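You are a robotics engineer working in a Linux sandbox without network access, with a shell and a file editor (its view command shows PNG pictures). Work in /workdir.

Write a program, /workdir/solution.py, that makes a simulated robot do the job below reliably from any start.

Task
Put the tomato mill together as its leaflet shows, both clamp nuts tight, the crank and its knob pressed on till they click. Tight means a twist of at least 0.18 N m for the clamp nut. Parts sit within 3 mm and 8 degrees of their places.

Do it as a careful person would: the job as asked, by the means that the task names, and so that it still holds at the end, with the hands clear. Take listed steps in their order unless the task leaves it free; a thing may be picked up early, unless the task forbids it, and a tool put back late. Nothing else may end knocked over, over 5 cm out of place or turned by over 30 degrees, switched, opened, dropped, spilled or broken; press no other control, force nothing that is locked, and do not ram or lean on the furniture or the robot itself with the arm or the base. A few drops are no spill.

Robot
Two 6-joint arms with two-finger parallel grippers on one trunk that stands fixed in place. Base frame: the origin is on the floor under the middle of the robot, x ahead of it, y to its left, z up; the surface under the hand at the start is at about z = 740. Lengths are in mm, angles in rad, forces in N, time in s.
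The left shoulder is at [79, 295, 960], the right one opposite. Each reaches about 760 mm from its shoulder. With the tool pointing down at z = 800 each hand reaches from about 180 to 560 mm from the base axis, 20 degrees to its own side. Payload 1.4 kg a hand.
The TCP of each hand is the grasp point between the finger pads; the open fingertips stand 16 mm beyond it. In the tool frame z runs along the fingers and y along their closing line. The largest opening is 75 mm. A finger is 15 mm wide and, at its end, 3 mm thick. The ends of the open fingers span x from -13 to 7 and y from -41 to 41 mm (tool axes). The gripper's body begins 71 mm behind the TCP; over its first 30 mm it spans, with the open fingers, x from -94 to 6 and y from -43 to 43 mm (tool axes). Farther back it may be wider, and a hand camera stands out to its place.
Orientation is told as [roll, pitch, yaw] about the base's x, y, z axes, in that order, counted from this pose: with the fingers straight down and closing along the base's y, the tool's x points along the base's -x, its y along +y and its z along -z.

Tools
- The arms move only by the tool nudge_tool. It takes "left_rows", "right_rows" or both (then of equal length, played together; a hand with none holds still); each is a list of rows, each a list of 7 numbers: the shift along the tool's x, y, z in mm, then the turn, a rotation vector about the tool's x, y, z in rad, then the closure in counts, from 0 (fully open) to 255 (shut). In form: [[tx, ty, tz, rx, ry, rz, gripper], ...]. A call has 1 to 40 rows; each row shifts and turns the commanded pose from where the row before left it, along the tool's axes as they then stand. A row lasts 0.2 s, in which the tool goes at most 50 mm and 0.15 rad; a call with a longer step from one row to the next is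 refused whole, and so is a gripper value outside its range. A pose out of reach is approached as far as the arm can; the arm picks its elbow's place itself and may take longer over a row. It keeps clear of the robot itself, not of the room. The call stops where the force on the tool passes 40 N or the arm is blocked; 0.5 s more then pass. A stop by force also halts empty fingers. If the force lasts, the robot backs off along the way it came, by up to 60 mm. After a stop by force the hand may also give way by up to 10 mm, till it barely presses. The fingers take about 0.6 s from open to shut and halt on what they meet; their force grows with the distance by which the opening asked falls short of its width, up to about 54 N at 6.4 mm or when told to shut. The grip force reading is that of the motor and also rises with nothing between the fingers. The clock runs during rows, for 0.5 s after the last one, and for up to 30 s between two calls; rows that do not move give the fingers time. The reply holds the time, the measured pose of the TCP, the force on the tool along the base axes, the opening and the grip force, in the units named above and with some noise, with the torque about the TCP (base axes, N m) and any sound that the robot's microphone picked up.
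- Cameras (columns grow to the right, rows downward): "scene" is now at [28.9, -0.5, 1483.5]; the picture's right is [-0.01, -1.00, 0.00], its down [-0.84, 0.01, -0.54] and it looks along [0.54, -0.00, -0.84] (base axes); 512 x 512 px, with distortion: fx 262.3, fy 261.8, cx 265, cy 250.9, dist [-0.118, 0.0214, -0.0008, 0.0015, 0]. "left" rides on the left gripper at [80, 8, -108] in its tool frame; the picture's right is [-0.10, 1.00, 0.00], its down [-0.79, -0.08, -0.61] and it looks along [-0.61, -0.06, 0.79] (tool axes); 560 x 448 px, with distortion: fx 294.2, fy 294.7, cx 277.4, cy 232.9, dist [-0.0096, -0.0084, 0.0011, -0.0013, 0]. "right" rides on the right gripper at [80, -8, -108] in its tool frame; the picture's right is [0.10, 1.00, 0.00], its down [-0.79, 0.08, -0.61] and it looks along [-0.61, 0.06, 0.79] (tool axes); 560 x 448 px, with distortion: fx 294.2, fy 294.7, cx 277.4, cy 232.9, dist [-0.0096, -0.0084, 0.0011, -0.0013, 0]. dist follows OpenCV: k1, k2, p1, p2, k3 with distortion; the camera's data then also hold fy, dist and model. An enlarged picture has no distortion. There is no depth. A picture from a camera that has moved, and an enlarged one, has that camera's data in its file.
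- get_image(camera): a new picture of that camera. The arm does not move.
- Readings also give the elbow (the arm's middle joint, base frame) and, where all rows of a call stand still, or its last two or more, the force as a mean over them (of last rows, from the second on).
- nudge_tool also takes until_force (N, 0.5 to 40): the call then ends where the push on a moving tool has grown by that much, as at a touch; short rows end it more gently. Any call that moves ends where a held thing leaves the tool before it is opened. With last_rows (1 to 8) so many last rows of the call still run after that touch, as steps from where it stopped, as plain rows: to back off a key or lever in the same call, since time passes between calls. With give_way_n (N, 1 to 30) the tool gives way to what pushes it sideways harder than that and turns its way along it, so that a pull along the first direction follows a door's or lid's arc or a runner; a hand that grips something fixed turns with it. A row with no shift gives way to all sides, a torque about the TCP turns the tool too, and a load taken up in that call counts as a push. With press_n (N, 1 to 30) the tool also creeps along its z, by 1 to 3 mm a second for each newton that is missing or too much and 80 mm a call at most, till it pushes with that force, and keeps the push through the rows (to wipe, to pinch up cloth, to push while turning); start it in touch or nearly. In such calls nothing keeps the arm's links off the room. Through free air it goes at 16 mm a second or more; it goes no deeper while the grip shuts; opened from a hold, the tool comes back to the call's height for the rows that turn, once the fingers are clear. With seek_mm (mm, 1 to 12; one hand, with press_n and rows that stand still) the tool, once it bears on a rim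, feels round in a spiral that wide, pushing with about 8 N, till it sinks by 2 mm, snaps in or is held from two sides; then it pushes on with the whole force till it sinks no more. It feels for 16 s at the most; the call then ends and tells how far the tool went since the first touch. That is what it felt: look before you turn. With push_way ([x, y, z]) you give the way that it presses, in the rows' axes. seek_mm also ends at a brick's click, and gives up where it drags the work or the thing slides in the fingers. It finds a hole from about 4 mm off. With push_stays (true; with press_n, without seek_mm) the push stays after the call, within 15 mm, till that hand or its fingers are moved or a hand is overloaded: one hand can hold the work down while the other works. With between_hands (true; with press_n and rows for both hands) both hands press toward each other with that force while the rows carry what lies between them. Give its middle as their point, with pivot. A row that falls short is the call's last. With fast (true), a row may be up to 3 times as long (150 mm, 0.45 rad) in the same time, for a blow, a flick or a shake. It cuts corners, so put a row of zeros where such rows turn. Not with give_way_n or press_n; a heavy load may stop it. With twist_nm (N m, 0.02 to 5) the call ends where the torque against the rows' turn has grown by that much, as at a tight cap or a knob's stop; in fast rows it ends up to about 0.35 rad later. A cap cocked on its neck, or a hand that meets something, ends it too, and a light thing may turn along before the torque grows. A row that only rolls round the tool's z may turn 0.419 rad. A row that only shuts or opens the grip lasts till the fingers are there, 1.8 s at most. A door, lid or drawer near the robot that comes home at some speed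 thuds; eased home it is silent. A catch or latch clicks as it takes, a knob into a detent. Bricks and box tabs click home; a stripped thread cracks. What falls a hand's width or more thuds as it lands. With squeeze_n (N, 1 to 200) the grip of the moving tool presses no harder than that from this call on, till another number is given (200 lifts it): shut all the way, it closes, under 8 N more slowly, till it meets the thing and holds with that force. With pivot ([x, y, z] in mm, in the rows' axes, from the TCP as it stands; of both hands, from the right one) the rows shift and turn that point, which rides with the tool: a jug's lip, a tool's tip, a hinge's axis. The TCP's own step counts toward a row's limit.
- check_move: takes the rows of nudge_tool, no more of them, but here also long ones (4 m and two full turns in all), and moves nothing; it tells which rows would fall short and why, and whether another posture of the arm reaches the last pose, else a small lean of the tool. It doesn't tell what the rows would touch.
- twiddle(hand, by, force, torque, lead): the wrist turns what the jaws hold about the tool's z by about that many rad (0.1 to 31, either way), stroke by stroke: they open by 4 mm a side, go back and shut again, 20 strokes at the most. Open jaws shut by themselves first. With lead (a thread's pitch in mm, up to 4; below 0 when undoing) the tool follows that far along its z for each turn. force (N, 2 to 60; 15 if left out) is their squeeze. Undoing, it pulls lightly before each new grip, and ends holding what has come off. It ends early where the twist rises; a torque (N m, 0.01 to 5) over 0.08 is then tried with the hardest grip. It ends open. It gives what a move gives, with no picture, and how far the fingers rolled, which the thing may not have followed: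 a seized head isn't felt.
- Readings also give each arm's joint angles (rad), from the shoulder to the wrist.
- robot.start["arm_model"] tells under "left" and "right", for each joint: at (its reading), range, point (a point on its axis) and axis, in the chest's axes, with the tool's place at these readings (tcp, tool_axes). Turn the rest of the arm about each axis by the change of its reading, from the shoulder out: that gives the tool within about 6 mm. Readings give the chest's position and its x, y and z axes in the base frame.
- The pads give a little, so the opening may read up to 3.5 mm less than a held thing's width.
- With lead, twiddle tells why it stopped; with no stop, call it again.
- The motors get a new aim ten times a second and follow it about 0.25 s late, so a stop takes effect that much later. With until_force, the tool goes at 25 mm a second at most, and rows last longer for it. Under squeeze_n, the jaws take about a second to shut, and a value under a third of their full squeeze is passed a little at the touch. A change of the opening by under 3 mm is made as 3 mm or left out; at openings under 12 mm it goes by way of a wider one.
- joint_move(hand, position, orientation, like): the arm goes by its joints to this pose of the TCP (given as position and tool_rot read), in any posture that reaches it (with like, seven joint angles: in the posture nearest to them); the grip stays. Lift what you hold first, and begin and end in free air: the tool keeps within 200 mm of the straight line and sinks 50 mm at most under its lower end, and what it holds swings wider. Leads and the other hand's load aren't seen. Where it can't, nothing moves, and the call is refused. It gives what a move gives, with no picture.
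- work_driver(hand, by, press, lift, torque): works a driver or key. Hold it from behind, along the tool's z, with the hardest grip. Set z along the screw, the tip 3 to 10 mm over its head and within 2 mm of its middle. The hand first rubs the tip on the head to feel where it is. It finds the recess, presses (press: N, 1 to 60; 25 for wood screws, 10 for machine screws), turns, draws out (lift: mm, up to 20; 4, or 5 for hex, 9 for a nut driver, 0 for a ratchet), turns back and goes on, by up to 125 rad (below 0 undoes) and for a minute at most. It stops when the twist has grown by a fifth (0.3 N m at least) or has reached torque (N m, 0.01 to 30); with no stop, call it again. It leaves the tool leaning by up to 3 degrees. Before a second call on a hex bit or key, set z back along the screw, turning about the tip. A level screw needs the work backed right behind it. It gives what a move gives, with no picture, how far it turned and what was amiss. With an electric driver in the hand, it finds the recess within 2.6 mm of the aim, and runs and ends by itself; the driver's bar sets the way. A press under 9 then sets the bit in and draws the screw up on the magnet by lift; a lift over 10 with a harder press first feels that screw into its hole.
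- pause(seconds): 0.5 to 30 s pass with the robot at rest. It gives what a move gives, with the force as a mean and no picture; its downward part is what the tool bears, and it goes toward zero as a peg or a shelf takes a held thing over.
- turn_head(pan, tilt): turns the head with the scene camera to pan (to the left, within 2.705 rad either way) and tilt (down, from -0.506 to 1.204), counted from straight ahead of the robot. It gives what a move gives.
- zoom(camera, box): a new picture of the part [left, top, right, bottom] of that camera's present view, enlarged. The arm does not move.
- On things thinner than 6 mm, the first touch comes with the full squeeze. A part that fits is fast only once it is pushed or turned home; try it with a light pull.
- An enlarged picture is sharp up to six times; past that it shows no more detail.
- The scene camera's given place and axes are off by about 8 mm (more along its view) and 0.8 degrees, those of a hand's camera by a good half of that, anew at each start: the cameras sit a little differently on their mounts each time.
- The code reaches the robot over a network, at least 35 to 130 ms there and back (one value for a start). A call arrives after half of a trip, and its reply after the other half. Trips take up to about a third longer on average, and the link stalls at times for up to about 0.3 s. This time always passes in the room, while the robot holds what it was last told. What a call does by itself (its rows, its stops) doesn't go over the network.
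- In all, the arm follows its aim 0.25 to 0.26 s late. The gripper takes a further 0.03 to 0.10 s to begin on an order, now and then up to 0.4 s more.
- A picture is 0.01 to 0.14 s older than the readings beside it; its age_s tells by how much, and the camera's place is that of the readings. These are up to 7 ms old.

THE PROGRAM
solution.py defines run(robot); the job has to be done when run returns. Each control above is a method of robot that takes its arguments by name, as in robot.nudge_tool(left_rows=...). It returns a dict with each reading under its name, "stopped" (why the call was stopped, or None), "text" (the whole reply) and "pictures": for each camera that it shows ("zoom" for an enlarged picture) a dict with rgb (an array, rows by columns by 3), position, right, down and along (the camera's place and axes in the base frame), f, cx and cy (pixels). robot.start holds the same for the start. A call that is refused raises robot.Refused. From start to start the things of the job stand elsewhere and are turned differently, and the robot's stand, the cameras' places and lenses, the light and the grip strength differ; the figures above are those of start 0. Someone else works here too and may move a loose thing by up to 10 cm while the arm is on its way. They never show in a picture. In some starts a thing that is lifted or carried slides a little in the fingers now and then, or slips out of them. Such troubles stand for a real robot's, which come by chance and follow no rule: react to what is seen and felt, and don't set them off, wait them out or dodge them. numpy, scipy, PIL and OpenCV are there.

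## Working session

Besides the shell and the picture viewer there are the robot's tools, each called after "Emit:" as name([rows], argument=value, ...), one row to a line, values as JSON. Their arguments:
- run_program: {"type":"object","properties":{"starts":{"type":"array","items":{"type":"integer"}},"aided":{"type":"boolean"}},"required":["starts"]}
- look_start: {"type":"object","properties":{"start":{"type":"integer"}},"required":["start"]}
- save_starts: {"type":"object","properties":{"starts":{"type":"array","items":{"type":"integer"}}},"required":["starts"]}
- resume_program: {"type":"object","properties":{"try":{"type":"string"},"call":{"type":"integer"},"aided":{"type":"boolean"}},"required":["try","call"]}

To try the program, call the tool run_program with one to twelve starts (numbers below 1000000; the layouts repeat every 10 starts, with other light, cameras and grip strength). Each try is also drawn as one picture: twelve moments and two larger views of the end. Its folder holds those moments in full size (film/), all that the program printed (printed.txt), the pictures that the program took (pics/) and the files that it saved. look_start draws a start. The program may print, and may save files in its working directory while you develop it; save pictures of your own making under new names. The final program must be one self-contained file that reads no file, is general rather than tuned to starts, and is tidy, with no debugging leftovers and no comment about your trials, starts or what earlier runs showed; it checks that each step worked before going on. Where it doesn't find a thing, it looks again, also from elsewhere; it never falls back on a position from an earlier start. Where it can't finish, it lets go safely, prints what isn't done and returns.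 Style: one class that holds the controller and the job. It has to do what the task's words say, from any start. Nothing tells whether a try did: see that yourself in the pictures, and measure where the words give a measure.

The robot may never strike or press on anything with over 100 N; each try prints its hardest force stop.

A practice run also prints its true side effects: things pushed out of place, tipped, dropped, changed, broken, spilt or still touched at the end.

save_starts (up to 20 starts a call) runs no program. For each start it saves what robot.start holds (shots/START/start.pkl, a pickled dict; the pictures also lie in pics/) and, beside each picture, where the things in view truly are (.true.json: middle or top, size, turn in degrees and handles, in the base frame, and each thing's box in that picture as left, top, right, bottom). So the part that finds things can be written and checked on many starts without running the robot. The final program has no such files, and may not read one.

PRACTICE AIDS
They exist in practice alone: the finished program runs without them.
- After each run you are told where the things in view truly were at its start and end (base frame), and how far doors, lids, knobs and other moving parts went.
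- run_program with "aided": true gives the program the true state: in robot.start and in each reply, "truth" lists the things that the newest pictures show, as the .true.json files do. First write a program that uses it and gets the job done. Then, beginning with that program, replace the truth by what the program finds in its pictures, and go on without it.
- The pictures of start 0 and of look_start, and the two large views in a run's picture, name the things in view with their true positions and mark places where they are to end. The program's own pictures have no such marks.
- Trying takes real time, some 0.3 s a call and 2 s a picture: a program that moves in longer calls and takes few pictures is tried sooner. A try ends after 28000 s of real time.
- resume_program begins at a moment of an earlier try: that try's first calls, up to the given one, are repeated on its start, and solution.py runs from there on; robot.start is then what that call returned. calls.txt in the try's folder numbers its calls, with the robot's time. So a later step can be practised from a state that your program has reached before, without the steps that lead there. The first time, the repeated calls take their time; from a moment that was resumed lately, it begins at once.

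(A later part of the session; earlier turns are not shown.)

Emit:
run_program(starts=[90,91,92,93,94,95,96,97,98,99], aided=true)

```text
start 90: the program ran to its end; ended at 1774 s after 1062 calls; force stops 0; side effects: none; picture: runs/033_start90/film.png
truly, at the start (base frame, mm): tomato mill bowl middle [571.0, 99.0, 805.0], turned -87.0 degrees; sieve disc middle [446.0, -146.0, 751.0], turned 96.0 degrees; mill paddle middle [654.0, -129.0, 789.0], turned 101.0 degrees; bridge bar middle [514.0, -254.0, 754.0], turned 5.0 degrees; bearing bush middle [421.0, -44.0, 748.0], turned 143.0 degrees; clamp nut middle [367.0, 111.0, 747.0], turned -132.0 degrees; clamp nut middle [289.0, 160.0, 747.0], turned -60.0 degrees; mill crank middle [288.0, 251.0, 753.0], turned -73.0 degrees; crank knob middle [387.0, 245.0, 760.0], turned -6.0 degrees; wooden rest middle [514.0, -254.0, 746.0], turned 5.0 degrees; mozzarella slice middle [457.0, 378.0, 754.0], turned -90.0 degrees; sausage slice middle [523.0, 378.0, 754.0], turned -53.0 degrees; mozzarella slice middle [460.0, 442.0, 754.0], turned 90.0 degrees; tomato half middle [526.0, 442.0, 756.0], turned 127.0 degrees; prep board middle [557.0, 410.0, 744.0], turned -90.0 degrees; sausage slice middle [589.0, 378.0, 754.0], turned -16.0 degrees
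truly, at the end (base frame, mm): tomato mill bowl middle [451.0, 13.0, 805.0], turned -168.0 degrees; sieve disc middle [401.0, 3.0, 794.0], turned 170.0 degrees; mill paddle middle [401.0, 3.0, 834.0], turned -172.0 degrees; bridge bar middle [401.0, 3.0, 855.0], turned 102.0 degrees; bearing bush middle [401.0, 2.0, 858.0], turned -160.0 degrees; clamp nut middle [422.0, -93.0, 871.0], turned -108.0 degrees; clamp nut middle [381.0, 97.0, 871.0], turned -76.0 degrees; mill crank middle [261.0, 189.0, 749.0], turned -123.0 degrees; crank knob middle [387.0, 245.0, 760.0], turned -6.0 degrees; mozzarella slice middle [460.0, 442.0, 754.0], turned 90.0 degrees; mozzarella slice middle [457.0, 378.0, 754.0], turned -90.0 degrees; tomato half middle [526.0, 442.0, 756.0], turned 127.0 degrees; sausage slice middle [523.0, 378.0, 754.0], turned -53.0 degrees; prep board middle [557.0, 410.0, 744.0], turned -90.0 degrees; wooden rest middle [515.0, -254.0, 746.0], turned 5.0 degrees; tomato half middle [592.0, 442.0, 756.0], turned 164.0 degrees
Not fitted: crank, knob.

start 91: the program ran to its end; ended at 912 s after 598 calls; force stops 0; side effects: none; picture: runs/033_start91/film.png
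truly, at the start (base frame, mm): tomato mill bowl middle [565.0, -22.0, 805.0], turned -88.0 degrees; sieve disc middle [353.0, -139.0, 751.0], turned 116.0 degrees; mill paddle middle [538.0, -247.0, 789.0], turned 84.0 degrees; bridge bar middle [568.0, -345.0, 754.0], turned 7.0 degrees; bearing bush middle [405.0, -15.0, 748.0], turned -21.0 degrees; clamp nut middle [656.0, 172.0, 747.0], turned 141.0 degrees; clamp nut middle [446.0, 154.0, 747.0], turned -166.0 degrees; mill crank middle [354.0, 222.0, 753.0], turned 169.0 degrees; crank knob middle [360.0, 104.0, 760.0], turned 58.0 degrees; mozzarella slice middle [457.0, 278.0, 754.0], turned -90.0 degrees; mozzarella slice middle [460.0, 342.0, 754.0], turned 90.0 degrees; sausage slice middle [523.0, 278.0, 754.0], turned -53.0 degrees
truly, at the end (base frame, mm): tomato mill bowl middle [454.0, 13.0, 805.0], turned -176.0 degrees; sieve disc middle [402.0, 10.0, 794.0], turned 148.0 degrees; mill paddle middle [402.0, 9.0, 834.0], turned -176.0 degrees; bridge bar middle [402.0, 10.0, 855.0], turned 94.0 degrees; bearing bush middle [402.0, 10.0, 858.0], turned -19.0 degrees; clamp nut middle [409.0, -87.0, 871.0], turned 62.0 degrees; clamp nut middle [397.0, 107.0, 871.0], turned 95.0 degrees; mill crank middle [375.0, 5.0, 883.0], turned -172.0 degrees; crank knob middle [347.0, 1.0, 896.0], turned 40.0 degrees; mozzarella slice middle [460.0, 342.0, 754.0], turned 90.0 degrees; mozzarella slice middle [457.0, 278.0, 754.0], turned -90.0 degrees; tomato half middle [526.0, 342.0, 756.0], turned 127.0 degrees; pizza base middle [557.0, 565.0, 761.0], turned -90.0 degrees; sausage slice middle [523.0, 278.0, 754.0], turned -53.0 degrees; round board middle [557.0, 565.0, 746.0], turned 90.0 degrees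; wooden rest middle [575.0, -379.0, 746.0], turned 5.0 degrees
The tomato mill is assembled.

start 92: the program ran to its end; ended at 1312 s after 540 calls; force stops 0; side effects: none; picture: runs/033_start92/film.png
truly, at the start (base frame, mm): tomato mill bowl middle [588.0, -84.0, 805.0], turned -86.0 degrees; sieve disc middle [398.0, -287.0, 751.0], turned 98.0 degrees; mill paddle middle [599.0, -290.0, 789.0], turned -1.0 degrees; bridge bar middle [542.0, -385.0, 754.0], turned -1.0 degrees; bearing bush middle [378.0, -44.0, 748.0], turned 45.0 degrees; clamp nut middle [309.0, -75.0, 747.0], turned 28.0 degrees; clamp nut middle [475.0, 127.0, 747.0], turned 161.0 degrees; mill crank middle [618.0, 133.0, 753.0], turned -30.0 degrees; crank knob middle [374.0, 198.0, 760.0], turned 27.0 degrees; mozzarella slice middle [457.0, 228.0, 754.0], turned -90.0 degrees; mozzarella slice middle [460.0, 292.0, 754.0], turned 90.0 degrees; sausage slice middle [523.0, 228.0, 754.0], turned -53.0 degrees; tomato half middle [526.0, 292.0, 756.0], turned 127.0 degrees; wooden rest middle [542.0, -385.0, 746.0], turned -1.0 degrees; prep board middle [557.0, 260.0, 744.0], turned -90.0 degrees
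truly, at the end (base frame, mm): tomato mill bowl middle [455.0, -1.0, 805.0], turned -179.0 degrees; sieve disc middle [405.0, -2.0, 794.0], turned 141.0 degrees; mill paddle middle [405.0, -2.0, 834.0], turned 1.0 degrees; bridge bar middle [532.0, -352.0, 748.0], turned -1.0 degrees; bearing bush middle [285.0, 175.0, 748.0], turned 45.0 degrees; clamp nut middle [279.0, -181.0, 747.0], turned 18.0 degrees; clamp nut middle [475.0, 127.0, 747.0], turned 161.0 degrees; mill crank middle [618.0, 133.0, 753.0], turned -30.0 degrees; crank knob middle [374.0, 198.0, 760.0], turned 27.0 degrees; mozzarella slice middle [460.0, 292.0, 754.0], turned 90.0 degrees; mozzarella slice middle [457.0, 228.0, 754.0], turned -90.0 degrees; pizza base middle [557.0, 515.0, 761.0], turned -90.0 degrees; wooden rest middle [542.0, -385.0, 746.0], turned -1.0 degrees; tomato half middle [526.0, 292.0, 756.0], turned 127.0 degrees; round board middle [557.0, 515.0, 746.0], turned 90.0 degrees; sausage slice middle [523.0, 228.0, 754.0], turned -53.0 degrees
Not fitted: bar, bush, nut 1, nut 2, crank, knob.

start 93: the program ran to its end; ended at 1152 s after 692 calls; force stops 0; side effects: none; picture: runs/033_start93/film.png
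truly, at the start (base frame, mm): tomato mill bowl middle [582.0, 24.0, 805.0], turned -90.0 degrees; sieve disc middle [356.0, -114.0, 751.0], turned -100.0 degrees; mill paddle middle [651.0, -195.0, 789.0], turned 110.0 degrees; bridge bar middle [456.0, -231.0, 754.0], turned -6.0 degrees; bearing bush middle [392.0, 41.0, 748.0], turned 104.0 degrees; clamp nut middle [420.0, -17.0, 747.0], turned 80.0 degrees; clamp nut middle [503.0, 220.0, 747.0], turned -34.0 degrees; mill crank middle [579.0, 225.0, 753.0], turned -80.0 degrees; crank knob middle [410.0, 213.0, 760.0], turned 64.0 degrees; wooden rest middle [456.0, -231.0, 746.0], turned -6.0 degrees; mozzarella slice middle [507.0, 328.0, 754.0], turned -90.0 degrees; mozzarella slice middle [510.0, 392.0, 754.0], turned 90.0 degrees
truly, at the end (base frame, mm): tomato mill bowl middle [450.0, 13.0, 805.0], turned -178.0 degrees; sieve disc middle [398.0, 11.0, 794.0], turned -89.0 degrees; mill paddle middle [398.0, 10.0, 834.0], turned -178.0 degrees; bridge bar middle [398.0, 12.0, 855.0], turned 92.0 degrees; bearing bush middle [398.0, 11.0, 858.0], turned 162.0 degrees; clamp nut middle [402.0, -86.0, 871.0], turned -60.0 degrees; clamp nut middle [396.0, 108.0, 871.0], turned -59.0 degrees; mill crank middle [371.0, 9.0, 883.0], turned -178.0 degrees; crank knob middle [342.0, 8.0, 896.0], turned 25.0 degrees; mozzarella slice middle [510.0, 392.0, 754.0], turned 90.0 degrees; mozzarella slice middle [507.0, 328.0, 754.0], turned -90.0 degrees; wooden rest middle [456.0, -231.0, 746.0], turned -7.0 degrees; tomato half middle [576.0, 392.0, 756.0], turned 127.0 degrees; sausage slice middle [573.0, 328.0, 754.0], turned -53.0 degrees; prep board middle [607.0, 360.0, 744.0], turned -90.0 degrees
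The tomato mill is assembled.

start 94: the program ran to its end; ended at 1088 s after 662 calls; force stops 0; side effects: none; picture: runs/033_start94/film.png
truly, at the start (base frame, mm): tomato mill bowl middle [513.0, 34.0, 805.0], turned -88.0 degrees; sieve disc middle [336.0, -206.0, 751.0], turned 138.0 degrees; mill paddle middle [559.0, -204.0, 789.0], turned 93.0 degrees; bridge bar middle [625.0, -310.0, 754.0], turned 11.0 degrees; bearing bush middle [362.0, 132.0, 748.0], turned 27.0 degrees; clamp nut middle [261.0, 101.0, 747.0], turned 179.0 degrees; clamp nut middle [329.0, -12.0, 747.0], turned 25.0 degrees; mill crank middle [530.0, 234.0, 753.0], turned 95.0 degrees; crank knob middle [425.0, 242.0, 760.0], turned 149.0 degrees; wooden rest middle [625.0, -310.0, 746.0], turned 11.0 degrees; mozzarella slice middle [457.0, 328.0, 754.0], turned -90.0 degrees; sausage slice middle [523.0, 328.0, 754.0], turned -53.0 degrees; mozzarella slice middle [460.0, 392.0, 754.0], turned 90.0 degrees; tomato half middle [526.0, 392.0, 756.0], turned 127.0 degrees; prep board middle [557.0, 360.0, 744.0], turned -90.0 degrees
truly, at the end (base frame, mm): tomato mill bowl middle [440.0, 6.0, 805.0], turned -178.0 degrees; sieve disc middle [389.0, 5.0, 794.0], turned 159.0 degrees; mill paddle middle [389.0, 6.0, 834.0], turned -180.0 degrees; bridge bar middle [388.0, 6.0, 855.0], turned 92.0 degrees; bearing bush middle [388.0, 6.0, 858.0], turned 1.0 degrees; clamp nut middle [392.0, -92.0, 871.0], turned 105.0 degrees; clamp nut middle [387.0, 102.0, 871.0], turned 40.0 degrees; mill crank middle [361.0, 5.0, 883.0], turned -179.0 degrees; crank knob middle [333.0, 5.0, 896.0], turned 109.0 degrees; mozzarella slice middle [460.0,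 392.0, 754.0], turned 90.0 degrees; mozzarella slice middle [457.0, 328.0, 754.0], turned -90.0 degrees; tomato half middle [526.0, 392.0, 756.0], turned 127.0 degrees; sausage slice middle [523.0, 328.0, 754.0], turned -53.0 degrees; prep board middle [557.0, 360.0, 744.0], turned -90.0 degrees; tomato half middle [592.0, 392.0, 756.0], turned 164.0 degrees; pizza base middle [557.0, 615.0, 761.0], turned -90.0 degrees
The tomato mill is assembled.

start 95: the program ran to its end; ended at 930 s after 605 calls; force stops 0; side effects: none; picture: runs/033_start95/film.png
truly, at the start (base frame, mm): tomato mill bowl middle [582.0, 74.0, 805.0], turned -90.0 degrees; sieve disc middle [497.0, -145.0, 751.0], turned -3.0 degrees; mill paddle middle [642.0, -142.0, 789.0], turned 105.0 degrees; bridge bar middle [528.0, -260.0, 754.0], turned 12.0 degrees; bearing bush middle [326.0, 221.0, 748.0], turned 157.0 degrees; clamp nut middle [426.0, -23.0, 747.0], turned -63.0 degrees; clamp nut middle [554.0, 261.0, 747.0], turned 21.0 degrees; mill crank middle [321.0, 142.0, 753.0], turned 41.0 degrees; crank knob middle [435.0, 239.0, 760.0], turned 33.0 degrees; wooden rest middle [528.0, -260.0, 746.0], turned 12.0 degrees; mozzarella slice middle [507.0, 378.0, 754.0], turned -90.0 degrees
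truly, at the end (base frame, mm): tomato mill bowl middle [451.0, 16.0, 805.0], turned -179.0 degrees; sieve disc middle [401.0, 15.0, 794.0], turned 19.0 degrees; mill paddle middle [400.0, 15.0, 834.0], turned 178.0 degrees; bridge bar middle [400.0, 16.0, 855.0], turned 91.0 degrees; bearing bush middle [400.0, 15.0, 858.0], turned 0.0 degrees; clamp nut middle [402.0, -82.0, 871.0], turned -125.0 degrees; clamp nut middle [399.0, 112.0, 871.0], turned 46.0 degrees; mill crank middle [373.0, 14.0, 883.0], turned -178.0 degrees; crank knob middle [344.0, 13.0, 896.0], turned -7.0 degrees; mozzarella slice middle [510.0, 442.0, 754.0], turned 90.0 degrees; mozzarella slice middle [507.0, 378.0, 754.0], turned -90.0 degrees; tomato half middle [576.0, 442.0, 756.0], turned 127.0 degrees; sausage slice middle [573.0, 378.0, 754.0], turned -53.0 degrees; wooden rest middle [528.0, -261.0, 746.0], turned 13.0 degrees; prep board middle [607.0, 410.0, 744.0], turned -90.0 degrees
The tomato mill is assembled.

start 96: the program ran to its end; ended at 959 s after 603 calls; force stops 0; side effects: none; picture: runs/033_start96/film.png
truly, at the start (base frame, mm): tomato mill bowl middle [561.0, -27.0, 805.0], turned -91.0 degrees; sieve disc middle [321.0, -267.0, 751.0], turned 54.0 degrees; mill paddle middle [579.0, -245.0, 789.0], turned -15.0 degrees; bridge bar middle [554.0, -357.0, 754.0], turned 7.0 degrees; bearing bush middle [374.0, -96.0, 748.0], turned 47.0 degrees; clamp nut middle [433.0, 182.0, 747.0], turned -14.0 degrees; clamp nut middle [331.0, 168.0, 747.0], turned 14.0 degrees; mill crank middle [549.0, 189.0, 753.0], turned 138.0 degrees; crank knob middle [361.0, 38.0, 760.0], turned -49.0 degrees; mozzarella slice middle [457.0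, 278.0, 754.0], turned -90.0 degrees; mozzarella slice middle [460.0, 342.0, 754.0], turned 90.0 degrees; sausage slice middle [523.0, 278.0, 754.0], turned -53.0 degrees; wooden rest middle [554.0, -357.0, 746.0], turned 7.0 degrees
truly, at the end (base frame, mm): tomato mill bowl middle [451.0, 11.0, 805.0], turned -178.0 degrees; sieve disc middle [399.0, 8.0, 794.0], turned 76.0 degrees; mill paddle middle [399.0, 8.0, 834.0], turned 2.0 degrees; bridge bar middle [399.0, 8.0, 855.0], turned 92.0 degrees; bearing bush middle [399.0, 8.0, 858.0], turned -20.0 degrees; clamp nut middle [403.0, -88.0, 871.0], turned -45.0 degrees; clamp nut middle [397.0, 106.0, 871.0], turned -115.0 degrees; mill crank middle [372.0, 7.0, 883.0], turned -179.0 degrees; crank knob middle [343.0, 7.0, 896.0], turned -58.0 degrees; mozzarella slice middle [460.0, 342.0, 754.0], turned 90.0 degrees; mozzarella slice middle [457.0, 278.0, 754.0], turned -90.0 degrees; tomato half middle [526.0, 342.0, 756.0], turned 127.0 degrees; wooden rest middle [554.0, -357.0, 746.0], turned 7.0 degrees; sausage slice middle [523.0, 278.0, 754.0], turned -53.0 degrees; pizza base middle [557.0, 565.0, 761.0], turned -90.0 degrees; round board middle [557.0, 565.0, 746.0], turned 90.0 degrees
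The tomato mill is assembled.

start 97: the program ran to its end; ended at 934 s after 600 calls; force stops 0; side effects: none; picture: runs/033_start97/film.png
truly, at the start (base frame, mm): tomato mill bowl middle [532.0, 74.0, 805.0], turned -90.0 degrees; sieve disc middle [460.0, -149.0, 751.0], turned 1.0 degrees; mill paddle middle [594.0, -140.0, 789.0], turned 94.0 degrees; bridge bar middle [503.0, -265.0, 754.0], turned -6.0 degrees; bearing bush middle [330.0, 104.0, 748.0], turned -74.0 degrees; clamp nut middle [645.0, 276.0, 747.0], turned -99.0 degrees; clamp nut middle [575.0, 254.0, 747.0], turned 171.0 degrees; mill crank middle [464.0, 294.0, 753.0], turned -28.0 degrees; crank knob middle [375.0, 231.0, 760.0], turned 8.0 degrees; wooden rest middle [503.0, -265.0, 746.0], turned -6.0 degrees; mozzarella slice middle [457.0, 378.0, 754.0], turned -90.0 degrees; sausage slice middle [523.0, 378.0, 754.0], turned -53.0 degrees; mozzarella slice middle [460.0, 442.0, 754.0], turned 90.0 degrees
truly, at the end (base frame, mm): tomato mill bowl middle [456.0, 1.0, 805.0], turned -179.0 degrees; sieve disc middle [405.0, 0.0, 794.0], turned 11.0 degrees; mill paddle middle [404.0, 0.0, 834.0], turned -179.0 degrees; bridge bar middle [404.0, -1.0, 855.0], turned 91.0 degrees; bearing bush middle [404.0, 0.0, 858.0], turned -92.0 degrees; clamp nut middle [408.0, -97.0, 871.0], turned -145.0 degrees; clamp nut middle [403.0, 97.0, 871.0], turned 85.0 degrees; mill crank middle [377.0, 0.0, 883.0], turned 180.0 degrees; crank knob middle [348.0, 0.0, 896.0], turned -30.0 degrees; mozzarella slice middle [460.0, 442.0, 754.0], turned 90.0 degrees; mozzarella slice middle [457.0, 378.0, 754.0], turned -90.0 degrees; tomato half middle [526.0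, 442.0, 756.0], turned 127.0 degrees; sausage slice middle [523.0, 378.0, 754.0], turned -53.0 degrees; prep board middle [557.0, 410.0, 744.0], turned -90.0 degrees; wooden rest middle [503.0, -264.0, 746.0], turned -6.0 degrees; tomato half middle [592.0, 442.0, 756.0], turned 164.0 degrees
The tomato mill is assembled.

start 98: the program ran to its end; ended at 1035 s after 640 calls; force stops 0; side effects: none; picture: runs/033_start98/film.png
truly, at the start (base frame, mm): tomato mill bowl middle [546.0, 24.0, 805.0], turned -98.0 degrees; sieve disc middle [305.0, -207.0, 751.0], turned 6.0 degrees; mill paddle middle [651.0, -219.0, 789.0], turned -1.0 degrees; bridge bar middle [500.0, -315.0, 754.0], turned -10.0 degrees; bearing bush middle [367.0, 46.0, 748.0], turned 6.0 degrees; clamp nut middle [349.0, 98.0, 747.0], turned 57.0 degrees; clamp nut middle [382.0, -113.0, 747.0], turned -53.0 degrees; mill crank middle [603.0, 228.0, 753.0], turned -39.0 degrees; crank knob middle [269.0, 97.0, 760.0], turned -65.0 degrees; wooden rest middle [500.0, -315.0, 746.0], turned -10.0 degrees; mozzarella slice middle [457.0, 328.0, 754.0], turned -90.0 degrees; sausage slice middle [523.0, 328.0, 754.0], turned -53.0 degrees
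truly, at the end (base frame, mm): tomato mill bowl middle [450.0, 6.0, 805.0], turned -178.0 degrees; sieve disc middle [398.0, 4.0, 794.0], turned 2.0 degrees; mill paddle middle [398.0, 4.0, 834.0], turned 2.0 degrees; bridge bar middle [398.0, 4.0, 855.0], turned 92.0 degrees; bearing bush middle [398.0, 4.0, 858.0], turned 74.0 degrees; clamp nut middle [396.0, 101.0, 871.0], turned 15.0 degrees; clamp nut middle [402.0, -92.0, 871.0], turned -24.0 degrees; mill crank middle [370.0, 3.0, 883.0], turned -178.0 degrees; crank knob middle [342.0, 2.0, 896.0], turned -83.0 degrees; mozzarella slice middle [460.0, 392.0, 754.0], turned 90.0 degrees; mozzarella slice middle [457.0, 328.0, 754.0], turned -90.0 degrees; tomato half middle [526.0, 392.0, 756.0], turned 127.0 degrees; wooden rest middle [500.0, -315.0, 746.0], turned -10.0 degrees; sausage slice middle [523.0, 328.0, 754.0], turned -53.0 degrees; prep board middle [557.0, 360.0, 744.0], turned -90.0 degrees; tomato half middle [592.0, 392.0, 756.0], turned 164.0 degrees
The tomato mill is assembled.

start 99: the program ran to its end; ended at 818 s after 553 calls; force stops 0; side effects: none; picture: runs/033_start99/film.png
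truly, at the start (base frame, mm): tomato mill bowl middle [532.0, 24.0, 805.0], turned -90.0 degrees; sieve disc middle [343.0, -8.0, 751.0], turned -178.0 degrees; mill paddle middle [525.0, -206.0, 789.0], turned -8.0 degrees; bridge bar middle [496.0, -324.0, 754.0], turned -3.0 degrees; bearing bush middle [388.0, 170.0, 748.0], turned -128.0 degrees; clamp nut middle [339.0, 222.0, 747.0], turned -80.0 degrees; mill crank middle [463.0, 213.0, 753.0], turned -29.0 degrees; crank knob middle [622.0, -160.0, 760.0], turned -121.0 degrees; wooden rest middle [496.0, -324.0, 746.0], turned -3.0 degrees; mozzarella slice middle [457.0, 328.0, 754.0], turned -90.0 degrees; sausage slice middle [523.0, 328.0, 754.0], turned -53.0 degrees
truly, at the end (base frame, mm): tomato mill bowl middle [449.0, 9.0, 805.0], turned -178.0 degrees; sieve disc middle [398.0, 7.0, 794.0], turned 145.0 degrees; mill paddle middle [398.0, 7.0, 834.0], turned 2.0 degrees; bridge bar middle [397.0, 7.0, 855.0], turned 92.0 degrees; bearing bush middle [397.0, 7.0, 858.0], turned 30.0 degrees; clamp nut middle [402.0, -90.0, 871.0], turned -73.0 degrees; clamp nut middle [394.0, 104.0, 871.0], turned -145.0 degrees; mill crank middle [371.0, 5.0, 883.0], turned -175.0 degrees; crank knob middle [342.0, 3.0, 896.0], turned -97.0 degrees; mozzarella slice middle [460.0, 392.0, 754.0], turned 90.0 degrees; mozzarella slice middle [457.0, 328.0, 754.0], turned -90.0 degrees; tomato half middle [526.0, 392.0, 756.0], turned 127.0 degrees; wooden rest middle [496.0, -323.0, 746.0], turned -4.0 degrees; sausage slice middle [523.0, 328.0, 754.0], turned -53.0 degrees; prep board middle [557.0, 360.0, 744.0], turned -90.0 degrees; tomato half middle [592.0, 392.0, 756.0], turned 164.0 degrees
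The tomato mill is assembled.
```

```bash
cd /workdir; tools/t 033 | sed 's/ s[0-9][+-]//g' | cut -c1-1100; grep -h "EXC" runs/033*/log.txt | head
```

```text
033_start90 | 42 nutL | 60 bushR | 79 crankL | 95 crankR | 114 crankR !!130 the disc stays hemmed in.!! | 141 crankL | 158 crankL | 174 crankL | 192 crankL !!206 the disc stays hemmed in.!! | 217 crankL | 235 nutL | 249 nutL !!266 the disc stays hemmed in.!! | 277 crankL | 295 discR | 317 PULL | 329 discL 0 ok | 360 paddleR -1 ok | 395 barR thud !!408 SLIP!! | 423 barR !!436 SLIP!! | 451 barR -1 ok | 491 bushR !!504 SLIP!! | 519 bushR 19 -0 ok | 556 nutL 5 ok | 588 nutL | 603 nutR 6 ok | 635 crankL thud !!646 SLIP!! | 661 crankL !!673 SLIP!! | 695 PULL | 711 PULL | 726 PULL !!742 the crank stays hemmed in.!! | 764 PULL | 780 PULL | 792 PULL !!804 the crank stays hemmed in.!! | 826 PULL | 838 PULL | 850 PULL !!864 the crank stays hemmed in.!! | 886 PULL | 902 PULL | 918 PULL !!934 the crank stays hemmed in.!! | 956 PULL | 970 PULL | 982 PULL !!994 the crank stays hemmed in.!! | 1016 PULL | 1029 PULL | 1043 PULL !!1056 the crank stays hemmed in.!! END t1774 r3086
033_start91 | 42 discR | 60 knobL | 79 bushR | 105 PULL | 117 discR -0 ok | 146 paddleR 0 ok | 181 barR !!192 SLIP!! | 207 barR !!219 SLIP!! | 234 barR -0 ok | 271 bushR !!284 SLIP!! | 299 bushR 8 0 ok | 340 nutL | 359 nutR 6 ok | 390 nutL 11 5 ok | 426 crankL thud !!436 SLIP!! | 451 crankL !!461 SLIP!! | 476 crankL 12 0 snap ok | 518 knobL !!531 SLIP!! | 546 knobL 20 0 snap ok END t912 r1768
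033_start92 | 42 nutR | 56 bushL | 79 PULL | 93 PULL | 106 discR 0 ok | 137 paddleR 0 ok | 170 barR !!183 SLIP!! | 198 barR !!208 SLIP!! !!264 the bar isn't to be found.!! !!318 the bar isn't to be found.!! !!372 the bar isn't to be found.!! !!426 the bar isn't to be found.!! !!480 the bar isn't to be found.!! !!534 the bar isn't to be found.!! END t1312 r2364
033_start93 | 42 discL | 59 bushL | 77 nutR | 100 PULL | 112 discL 1 ok | 141 paddleR -0 ok | 177 barR !!187 SLIP!! | 202 barR thud !!213 SLIP!! | 228 barR 17 0 ok | 273 bushL !!284 SLIP!! | 302 bushL | 322 bushL | 342 bushL 9 2 ok | 375 nutL 7 ok | 404 nutR 6 ok | 433 crankL !!444 SLIP!! | 463 crankL | 486 crankL !!496 the fingers missed the crank.!! | 511 crankL thud !!521 SLIP!! | 543 crankL | 563 crankL | 584 crankL 15 2 snap ok | 623 knobL !!633 SLIP!! | 648 knobL 2 snap ok END t1152 r2112
033_start94 | 42 nutL !!45 the nut isn't where it was.!! | 56 bushL | 79 nutL | 105 PULL | 121 discR 0 ok | 151 paddleR -0 ok | 185 barR !!198 SLIP!! | 213 barR !!226 SLIP!! | 241 barR 0 ok | 280 bushL !!290 SLIP!! | 305 bushL 0 ok | 341 nutR 7 ok | 379 nutL 12 6 ok | 415 crankL !!428 SLIP!! | 450 crankL !!460 the fingers missed the crank.!! | 482 crankL | 505 crankL | 524 crankL !!533 SLIP!! | 548 crankL 13 1 snap ok | 591 knobL !!604 SLIP!! | 619 knobL 0 snap ok END t1088 r2096
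033_start95 | 42 nutR | 64 PULL | 78 discR 0 ok | 106 paddleR 19 -1 ok | 144 barR thud !!154 SLIP!! | 169 barR thud !!182 SLIP!! | 197 barR 16 -1 ok | 239 bushL thud !!252 SLIP!! | 267 bushL 19 8 8 8 27 0 ok | 358 nutR 6 ok | 387 nutL 6 ok | 421 crankL !!431 SLIP!! | 446 crankL !!456 SLIP!! | 471 crankL 13 1 snap ok | 516 knobL !!526 SLIP!! | 541 knobL 21 1 snap ok END t930 r1845
033_start96 | 42 knobL | 59 bushR | 82 PULL | 94 discR 0 ok | 125 paddleR 0 ok | 155 barR !!165 SLIP!! | 180 barR !!193 SLIP!! | 208 barR -1 ok | 247 bushR !!260 SLIP!! | 275 bushR 18 7 -1 ok | 313 nutL | 329 nutL 6 ok | 358 nutL | 376 nutR 6 ok | 408 crankL !!419 SLIP!! | 442 crankL !!455 SLIP!! | 477 crankL | 500 crankL 1 snap ok | 535 knobL !!548 SLIP!! | 563 knobL 1 snap ok END t959 r1797
033_start97 | 42 discR | 67 PULL | 79 discR -0 ok | 108 paddleR -2 ok | 144 barR !!157 SLIP!! | 172 barR thud !!183 SLIP!! | 198 barR -0 ok | 235 bushL !!247 SLIP!! | 262 bushR 8 2 ok | 299 nutL | 318 nutL 6 ok | 348 nutL | 366 nutR 6 ok | 397 crankL !!409 SLIP!! | 431 crankL | 452 crankL | 472 crankL thud !!481 SLIP!! | 496 crankL 2 snap ok | 530 knobL !!542 SLIP!! | 557 knobL 2 snap ok END t934 r1781
033_start98 | 42 nutL | 60 bushL | 78 nutR | 103 PULL | 115 discR !!125 SLIP!! | 140 discR -0 ok | 170 paddleR -1 ok | 204 barR thud !!215 SLIP!! | 230 barR !!243 SLIP!! | 258 barR 16 -1 ok | 314 bushL !!325 SLIP!! | 340 bushL 19 8 1 ok | 376 nutL 6 ok | 404 nutR 6 ok | 432 crankL thud !!442 SLIP!! | 457 crankL thud !!467 SLIP!! | 489 crankL | 509 crankL | 531 crankL 1 snap ok | 567 knobR !!581 SLIP!! | 596 knobR 1 snap ok END t1035 r1901
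033_start99 | 42 discR | 67 PULL | 79 discR -0 ok | 109 paddleR 0 ok | 144 barR !!154 SLIP!! | 169 barR thud !!179 SLIP!! | 194 barR -1 ok | 234 bushL thud !!246 SLIP!! | 261 bushL 1 ok | 297 nutL | 312 nutL 6 ok | 342 nutL | 360 nutR 6 ok | 393 crankL thud !!404 SLIP!! | 419 crankL !!429 SLIP!! | 444 crankL 1 snap ok | 482 knobR !!496 SLIP!! | 511 knobR 1 snap ok END t818 r1527
```

```bash
cd /workdir && grep -E "SURVEY|PICK|TROUBLE|FOUND|PULL|TRUTH" runs/033_start90/log.txt | cut -c1-330 | head -24; echo; grep -E "SURVEY|PICK|TROUBLE|FOUND|PULL|TRUTH" runs/033_start90/log.txt | awk '$1>630 && $1<745' | cut -c1-420
```

```text
10 t7 r103 SURVEY bowl [576.1 42.2 740.7] y5.0 l0.0; disc [449.3 -151.9 740.0] y90.0 l0.0; paddle [657.7 -135.6 740.0] y101.0 l0.0; bar [517.7 -259.6 752.0] y4.8 l0.0; bush [424.7 -50.5 740.0] y90.0 l0.0; nut 1 [292.5 152.9 740.0] y75.0 l0.0; nut 2 [371.0 103.9 740.0] y94.2 l0.0; crank [282.8 269.4 740.0] y-73.2 l0.0; knob [389.
42 t90 r312 SURVEY bowl [580.2 49.1 740.7] y5.3 l0.0; disc [453.7 -146.2 740.0] y90.0 l0.0; paddle [662.5 -128.8 740.0] y101.3 l0.0; bar [522.9 -254.0 752.0] y5.1 l0.0; bush [428.6 -44.6 740.0] y90.0 l0.0; nut 1 [295.0 159.1 740.0] y75.2 l0.0; nut 2 [374.0 110.2 740.0] y93.3 l0.0; crank [284.7 275.7 740.0] y-72.9 l0.0; knob [392
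42 t90 r312 PICK nut 2 left [374.0 110.2 740.0] y93.3 l0.0 tool [374.0 110.2 759.5] y13.3 l0.0 goal [340.0 360.0 740.0] y93.3 l0.0 cost 2.0
60 t139 r359 PICK bush right [428.6 -44.6 740.0] y90.0 l0.0 tool [428.6 -44.6 766.0] y-30.0 l0.0 goal [320.0 -180.0 740.0] y140.0 l0.0 cost 5.2
79 t167 r396 PICK crank left [284.7 275.7 740.0] y-72.9 l0.0 tool [284.7 275.7 764.0] y-42.9 l0.0 goal [280.0 60.0 740.0] y-72.9 l0.0 cost 1.2
95 t195 r433 PICK crank right [279.0 58.9 740.0] y-73.2 l0.0 tool [279.0 58.9 764.0] y56.8 l0.0 goal [280.0 60.0 740.0] y-73.2 l0.0 cost 0.0
114 t229 r475 PICK crank right [279.7 61.4 740.0] y-73.4 l0.0 tool [279.7 61.4 764.0] y56.6 l0.0 goal [280.0 60.0 740.0] y-73.4 l0.0 cost 0.0
130 t252 r506 TROUBLE Trouble: the disc stays hemmed in.
131 t252 r508 TRUTH bowl [571 99] y-87 t0 z[740 870]; disc [446 -146] y96 t0 z[740 763]; paddle [654 -129] y101 t0 z[740 837]; bar [514 -254] y5 t0 z[752 757]; bush [311 -180] y-167 t0 z[740 757]; nut [332 358] y-133 t0 z[740 755]; nut [289 160] y-60 t0 z[740 755]; crank [282 37] y-74 t0 z[740 767]; knob [387 245] y-6 t0 z[740 7
141 t261 r555 SURVEY bowl [580.1 48.5 740.7] y5.3 l0.0; disc [453.7 -147.0 740.0] y90.0 l0.0; paddle [662.4 -129.4 740.0] y101.3 l0.0; bar [523.0 -254.8 752.0] y5.2 l0.0; bush [319.1 -182.5 740.0] y90.0 l0.0; nut 1 [294.8 158.3 740.0] y75.5 l0.0; nut 2 [336.8 357.2 740.0] y91.8 l0.0; crank [280.2 61.4 740.0] y-73.9 l0.0; knob [3
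141 t261 r557 PICK crank left [280.2 61.4 740.0] y-73.9 l0.0 tool [280.2 61.4 764.0] y-33.9 l0.0 goal [280.0 300.0 740.0] y-73.9 l0.0 cost 1.4
158 t309 r611 PICK crank left [280.0 300.9 740.0] y-73.9 l0.0 tool [280.0 300.9 764.0] y36.1 l0.0 goal [280.0 300.0 740.0] y-73.9 l0.0 cost 2.2
174 t333 r651 PICK crank left [279.9 298.2 740.0] y-73.8 l0.0 tool [279.9 298.2 764.0] y36.2 l0.0 goal [280.0 300.0 740.0] y-73.8 l0.0 cost 2.3
192 t355 r692 PICK crank left [280.6 301.1 740.0] y-73.7 l0.0 tool [280.6 301.1 764.0] y36.3 l0.0 goal [280.0 300.0 740.0] y-73.7 l0.0 cost 2.3
206 t374 r721 TROUBLE Trouble: the disc stays hemmed in.
207 t374 r723 TRUTH bowl [571 99] y-87 t0 z[740 870]; disc [446 -146] y96 t0 z[740 763]; paddle [654 -129] y101 t0 z[740 837]; bar [514 -254] y5 t0 z[752 757]; bush [311 -180] y-167 t0 z[740 757]; nut [332 358] y-133 t0 z[740 755]; nut [289 160] y-60 t0 z[740 755]; crank [282 274] y-74 t0 z[740 767]; knob [387 245] y-6 t0 z[740 
217 t380 r758 SURVEY bowl [580.3 48.2 740.7] y6.0 l0.0; disc [453.8 -146.8 740.0] y90.0 l0.0; paddle [662.6 -129.4 740.0] y101.2 l0.0; bar [523.0 -254.6 752.0] y5.1 l0.0; bush [319.1 -182.2 740.0] y90.0 l0.0; nut 1 [295.3 158.5 740.0] y75.3 l0.0; nut 2 [337.5 357.4 740.0] y92.6 l0.0; crank [279.2 298.2 740.0] y-73.5 l0.0; knob [
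217 t380 r765 PICK crank left [279.2 298.2 740.0] y-73.5 l0.0 tool [279.2 298.2 764.0] y56.5 l0.0 goal [420.0 160.0 740.0] y-113.5 l0.0 cost 4.3
235 t428 r836 PICK nut 1 left [295.3 158.5 740.0] y75.3 l0.0 tool [295.6 158.3 760.0] y-34.7 l5.0 goal [260.0 380.0 740.0] y155.3 l0.0 cost 4.0
249 t450 r874 PICK nut 1 left [260.6 379.6 740.0] y155.5 l0.0 tool [260.9 379.9 760.0] y45.5 l5.0 goal [280.0 380.0 740.0] y85.5 l0.0 cost 4.7
266 t475 r908 TROUBLE Trouble: the disc stays hemmed in.
267 t475 r909 TRUTH bowl [571 99] y-87 t0 z[740 870]; disc [446 -146] y96 t0 z[740 763]; paddle [654 -129] y101 t0 z[740 837]; bar [514 -254] y5 t0 z[752 757]; bush [311 -180] y-167 t0 z[740 757]; nut [332 358] y-133 t0 z[740 755]; nut [274 380] y-50 t0 z[740 755]; crank [399 135] y-115 t0 z[740 767]; knob [387 245] y-6 t0 z[740
277 t481 r947 SURVEY bowl [580.5 48.6 740.7] y5.3 l0.0; disc [454.0 -146.8 740.0] y90.0 l0.0; paddle [662.9 -129.4 740.0] y101.3 l0.0; bar [523.3 -254.7 752.0] y5.1 l0.0; bush [319.3 -182.2 740.0] y90.0 l0.0; nut 1 [279.0 378.8 740.0] y84.0 l0.0; nut 2 [337.5 357.4 740.0] y92.4 l0.0; crank [416.1 158.9 740.0] y-114.2 l0.0; knob 
277 t481 r948 PICK crank left [416.1 158.9 740.0] y-114.2 l0.0 tool [416.1 158.9 764.0] y15.8 l0.0 goal [320.0 180.0 740.0] y-154.2 l0.0 cost 1.4

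635 t1024 r1819 TRUTH bowl [449 14] y-178 t0 z[740 870]; nut [403 -85] y-118 t0 z[864 879]; nut [395 109] y-99 t0 z[864 879];
635 t1024 r1819 PICK crank left [318.2 179.1 740.0] y-154.9 l0.0 tool [317.2 179.8 765.1] y-34.9 l15.0 goal [405.8 10.7 869.7] y-174.5 l0.0 cost 6.4
646 t1044 r1839 TROUBLE Trouble: the held thing left the tool.
647 t1044 r1840 TRUTH bowl [449 14] y-178 t0 z[740 870]; disc [398 11] y160 t0 z[783 806]; paddle [399 11] y-177 t0 z[786 883]; bar [399 11] y92 t0 z[853 858]; bush [400 11] y-154 t0 z[850 867]; nut [403 -85] y-118 t0 z[864 879]; nut [395 109] y-99 t0 z[864 879]; crank [284 171] y-156 t0 z[740 767]; knob [387 245] y-6 t0 z[740 780];
657 t1052 r1868 SURVEY bowl [405.7 11.0 740.7] y-87.2 l0.0; disc [405.1 12.5 783.7] y82.7 l0.0; paddle [406.2 10.6 786.7] y-174.5 l0.0; bar [405.7 10.9 853.2] y92.6 l0.0; bush [406.0 10.7 850.2] y102.7 l0.0; nut 1 [401.1 107.8 864.2] y36.6 l0.0; nut 2 [410.3 -86.0 864.2] y106.4 l0.0; crank [314.7 180.0 740.0] y-155.9 l0.0; knob [392.1 244.6 740.0] y90.0 l0.0; fresh [564 -262] [469 -273] [513 -262]
661 t1070 r1901 FOUND crank [225 405 90 270] [314.4 180.0 740.0] y-155.7 l0.0 lie 0 [(0.69, 0), (0.45, 171)]
661 t1070 r1901 PICK crank left [314.4 180.0 740.0] y-155.7 l0.0 tool [313.3 180.6 765.1] y-25.7 l15.0 goal [405.7 11.0 869.7] y-174.5 l0.0 cost 6.1
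673 t1102 r1929 TROUBLE Trouble: the held thing left the tool.
674 t1102 r1931 TRUTH bowl [449 14] y-178 t0 z[740 870]; disc [398 11] y160 t0 z[783 806]; paddle [399 11] y-177 t0 z[786 883]; bar [399 11] y92 t0 z[853 858]; bush [400 11] y-154 t0 z[850 867]; nut [403 -85] y-118 t0 z[864 879]; nut [395 109] y-99 t0 z[864 879]; crank [261 189] y-123 t90 z[738 760]; knob [387 245] y-6 t0 z[740 780];
684 t1108 r1955 SURVEY bowl [405.7 11.1 740.7] y-87.2 l0.0; disc [405.1 12.6 783.7] y82.8 l0.0; paddle [406.3 10.6 786.7] y-174.5 l0.0; bar [405.8 11.0 853.2] y92.7 l0.0; bush [406.1 10.8 850.2] y102.7 l0.0; nut 1 [401.2 107.9 864.2] y36.6 l0.0; nut 2 [410.4 -85.9 864.2] y106.4 l0.0; crank [665.6 22.6 740.0] y174.7 l0.0; knob [392.2 244.7 740.0] y90.0 l0.0; fresh [284 206] [255 161] [564 -262] [470 -274] [514 -262]
688 t1126 r1989 FOUND crank [576 756 -67 113] None lie 0 []
695 t1150 r2024 FOUND crank [194 374 116 296] [248.9 169.1 740.0] y148.7 l0.0 lie 90 [(0.51, 90), (0.42, 171)]
695 t1150 r2024 PULL from [405.7 10.9 740.7] y-87.2 l0.0
711 t1182 r2073 PULL to [405.4 10.6 740.7] y-86.8 l0.0
711 t1182 r2073 PULL from [405.4 10.6 740.7] y-86.8 l0.0
726 t1199 r2109 PULL to [406.3 10.8 740.7] y-86.5 l0.0
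726 t1199 r2110 PULL from [406.3 10.8 740.7] y-86.5 l0.0
742 t1217 r2146 PULL to [406.6 9.7 740.7] y-86.1 l0.0
742 t1217 r2146 TROUBLE Trouble: the crank stays hemmed in.
743 t1217 r2148 TRUTH bowl [451 13] y-176 t0 z[740 870]; disc [399 10] y161 t0 z[783 806]; paddle [399 11] y-176 t0 z[786 883]; bar [400 11] y93 t0 z[853 858]; bush [400 10] y-161 t0 z[850 867]; nut [406 -87] y-117 t0 z[864 879]; nut [394 107] y-92 t0 z[864 879]; crank [261 189] y-123 t90 z[738 760]; knob [387 245] y-6 t0 z[740 780];
```

```bash
cd /workdir && grep -E "SURVEY|PICK|TROUBLE|FOUND|PULL|TRUTH" runs/033_start92/log.txt | awk '$1>195 && $1<266' | cut -c1-420; cat src/d_finding.py
```

```text
198 t347 r664 FOUND bar [454 634 -469 -289] [544.3 -377.4 752.0] y-179.4 l0.0 lie 0 [(0.98, 12), (0.74, 6), (0.61, 0)]
198 t347 r664 PICK bar right [544.3 -377.4 752.0] y-179.4 l0.0 tool [527.6 -377.5 764.3] y0.6 l20.0 goal [402.4 2.3 853.2] y-88.2 l0.0 cost 41.1
208 t369 r689 TROUBLE Trouble: the held thing left the tool.
209 t369 r690 TRUTH bowl [455 -1] y-179 t0 z[740 870]; disc [405 -2] y141 t0 z[783 806]; paddle [405 -2] y1 t0 z[786 883]; bar [532 -352] y-1 t26 z[740 757]; bush [285 175] y45 t0 z[740 757]; nut [279 -181] y18 t0 z[740 755]; nut [475 127] y161 t0 z[740 755]; crank [618 133] y-30 t0 z[740 767]; knob [374 198] y27 t0 z[740 780];
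219 t376 r731 SURVEY bowl [403.0 2.7 740.7] y-88.1 l0.0; disc [403.5 3.2 783.7] y132.0 l0.0; paddle [403.8 2.8 786.7] y2.7 l0.0; bar [533.0 -343.0 752.0] y0.2 l0.0; bush [280.8 177.7 740.0] y90.0 l0.0; nut 1 [281.2 -178.5 740.0] y109.2 l0.0; nut 2 None; crank [590.7 153.6 740.0] y-29.2 l0.0; knob [369.8 202.9 740.0] y90.0 l0.0; fresh [493 -397] [594 -397] [537 -387] [290 -21] [269 166] [266 -191]
223 t395 r765 FOUND bar [443 623 -433 -253] None lie 0 []
232 t423 r821 FOUND bar [403 583 -487 -307] None lie 0 []
236 t434 r842 FOUND bar [504 684 -487 -307] None lie 0 []
240 t444 r864 FOUND bar [447 627 -477 -297] None lie 0 []
244 t456 r886 FOUND bar [200 380 -111 69] None lie 0 []
249 t472 r912 FOUND bar [179 359 76 256] None lie 0 []
254 t488 r936 FOUND bar [176 356 -281 -101] None lie 0 []
259 t504 r959 FOUND bar [443 623 -29 151] None lie 0 []
264 t521 r981 FOUND bar [443 623 -149 31] None lie 0 []
264 t521 r981 TROUBLE Trouble: the bar isn't to be found.
265 t521 r987 TRUTH bowl [455 -1] y-179 t0 z[740 870]; disc [405 -2] y141 t0 z[783 806]; paddle [405 -2] y1 t0 z[786 883]; bar [532 -352] y-1 t26 z[740 757]; bush [285 175] y45 t0 z[740 757]; nut [279 -181] y18 t0 z[740 755]; nut [475 127] y161 t0 z[740 755]; crank [618 133] y-30 t0 z[740 767]; knob [374 198] y27 t0 z[740 780];


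# ---------------------------------------------------------------- finding the parts

SEARCH_AREA = (205, 720, -450, 430)


def candidates(view, form, height, area, count, turns=(0.0,)):
    """The poses within the area (x0, x1, y0, y1) at which an outline meets the most edges."""
    x0, x1, y0, y1 = area
    places, scores = [], []
    for x in np.arange(x0 + 45, x1 + 45, 90):
        for y in np.arange(y0 + 45, y1 + 45, 90):
            shifts, by_turn = zip(*(match_grid(view, form, upright((x, y, height), turn), 45, 1.5) for turn in turns))
            places.append(np.c_[shifts[0] + (x, y), np.take(turns, np.argmax(by_turn, 0))])
            scores.append(np.max(by_turn, 0))
    places, scores = np.vstack(places), np.concatenate(scores)
    for _ in range(count):
        x, y, turn = places[scores.argmax()]
        scores[np.abs(places[:, :2] - (x, y)).max(1) < 8] = -np.inf
        yield upright((x, y, height), turn)


def colour_at(view, pose, points):
    return np.median(sample(view.rgb, project(view, apply(pose, points[:, :3]))), 0)


def colours_fit(view, name, part, pose):
    """Tells the small round parts from each other and from the food on the white board."""
    if name == "crank" and part.righted is not None:
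        hub = (pose @ part.form.lie)[:3, 3]
        dark, bright = np.percentile(sample(view.rgb, project(view, hub + ring(26, 0)[:, :3])).mean(1), (25, 75))
        return bright < 1.5 * dark
    if name not in ("nut", "knob", "bush"):
        return True
    if part.righted is not None:
        return (redness(colour_at(view, pose, ring(6, part.height / 2))) > 0.11) != (name == "bush")
    top, middle = (colour_at(view, pose, ring(radius, part.height)) for radius in (8.5, 1))
    if (redness(top) > 0.11) == (name == "bush") or (middle[0] < 0.65 * top[0]) == (name == "knob"):
        return False
    if "table" not in view.cache:
        view.cache["table"] = np.median(view.rgb[view.clear > 0.5][::7])
    return name != "knob" or colour_at(view, pose, ring(26, 0)).mean() < 1.5 * view.cache["table"]


def turns_within(part, degrees):
    """The turns to try for a part whose own turn is known to so many degrees; a nut's never is."""
    degrees = min(degrees if part.period > 90 else 180, part.period / 2)
    return np.arange(-degrees, degrees + 1, 1.5) * DEG


def find(view, name, part, area, height=TABLE):
    """Likely poses of a part that rests at this height within the area, as (score, pose)."""
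    lying = part.righted is not None and part.period
    turns = np.arange(0, 360, 6 if name == "crank" else 15) * DEG if lying else [90 * DEG]
    for pose in candidates(view, part.core, height, area, 4 if name in ("bowl", "disc") else 25, turns):
        if colours_fit(view, name, part, pose):
            pose, _ = best_match(view, part.form, pose, 2.5, turns_within(part, 9 if lying else 180))
            pose = refine(view, part.form, pose, [2, 2, 0, 0, 0, 3 * DEG * bool(part.period)], slack=1.5).pose
            score = best_match(view, part.form, pose, 0)[1]
            if score > part.plain:
                yield score, pose


def fresh_spots(before, now, obstacles):
    """Places of the table where something lies that wasn't there before, and that is none of the obstacles."""
    old, new = (np.log(sample(blurred(view.rgb, 1.5), project(view, MAP_POINTS)) + 20) for view in (before, now))
    sharp = np.hypot(*np.gradient(new, axis=(0, 1))).max(2) > 0.04
    within = ((MAP_POINTS[..., :2] > SEARCH_AREA[::2]) & (MAP_POINTS[..., :2] < SEARCH_AREA[1::2])).all(2)
    fresh = cv2.dilate((sharp & within & (np.abs(new - old).max(2) > 0.15)).astype(np.float32), np.ones((3, 3)))
    for x, y, radius, top in obstacles[obstacles[:, 3] > TABLE]:
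        ends = (on_level(now, project(now, [(x, y, TABLE), (x, y, top)]), TABLE)[:, :2] - MAP_CORNER)[:, ::-1]
        cv2.line(fresh, *ends.round().astype(int).tolist(), 0, int(2.2 * radius) + 6)
    fresh, spots = blurred(fresh, 7), []
    while fresh.max() > 0.2 and len(spots) < 6:
        i, j = np.unravel_index(fresh.argmax(), fresh.shape)
        spots.append(MAP_POINTS[i, j])
        cv2.circle(fresh, (int(j), int(i)), 45, 0, -1)
    return spots


def along_handle(view, pose):
    """The bowl's pose, turned so that its y axis points along the red handle."""
    def stands_out(turned):
        left, middle, right = redness(sample(view.rgb, project(view, apply(turned, lines)))).mean(1)
        return middle - max(left, right)

    lines = np.array([path([(x, 115, 108), (x, 180, 108)])[:, :3] for x in (-14, 0, 14)])
    return max((upright(pose[:3, 3], yaw * DEG) for yaw in range(360)), key=stands_out)
```

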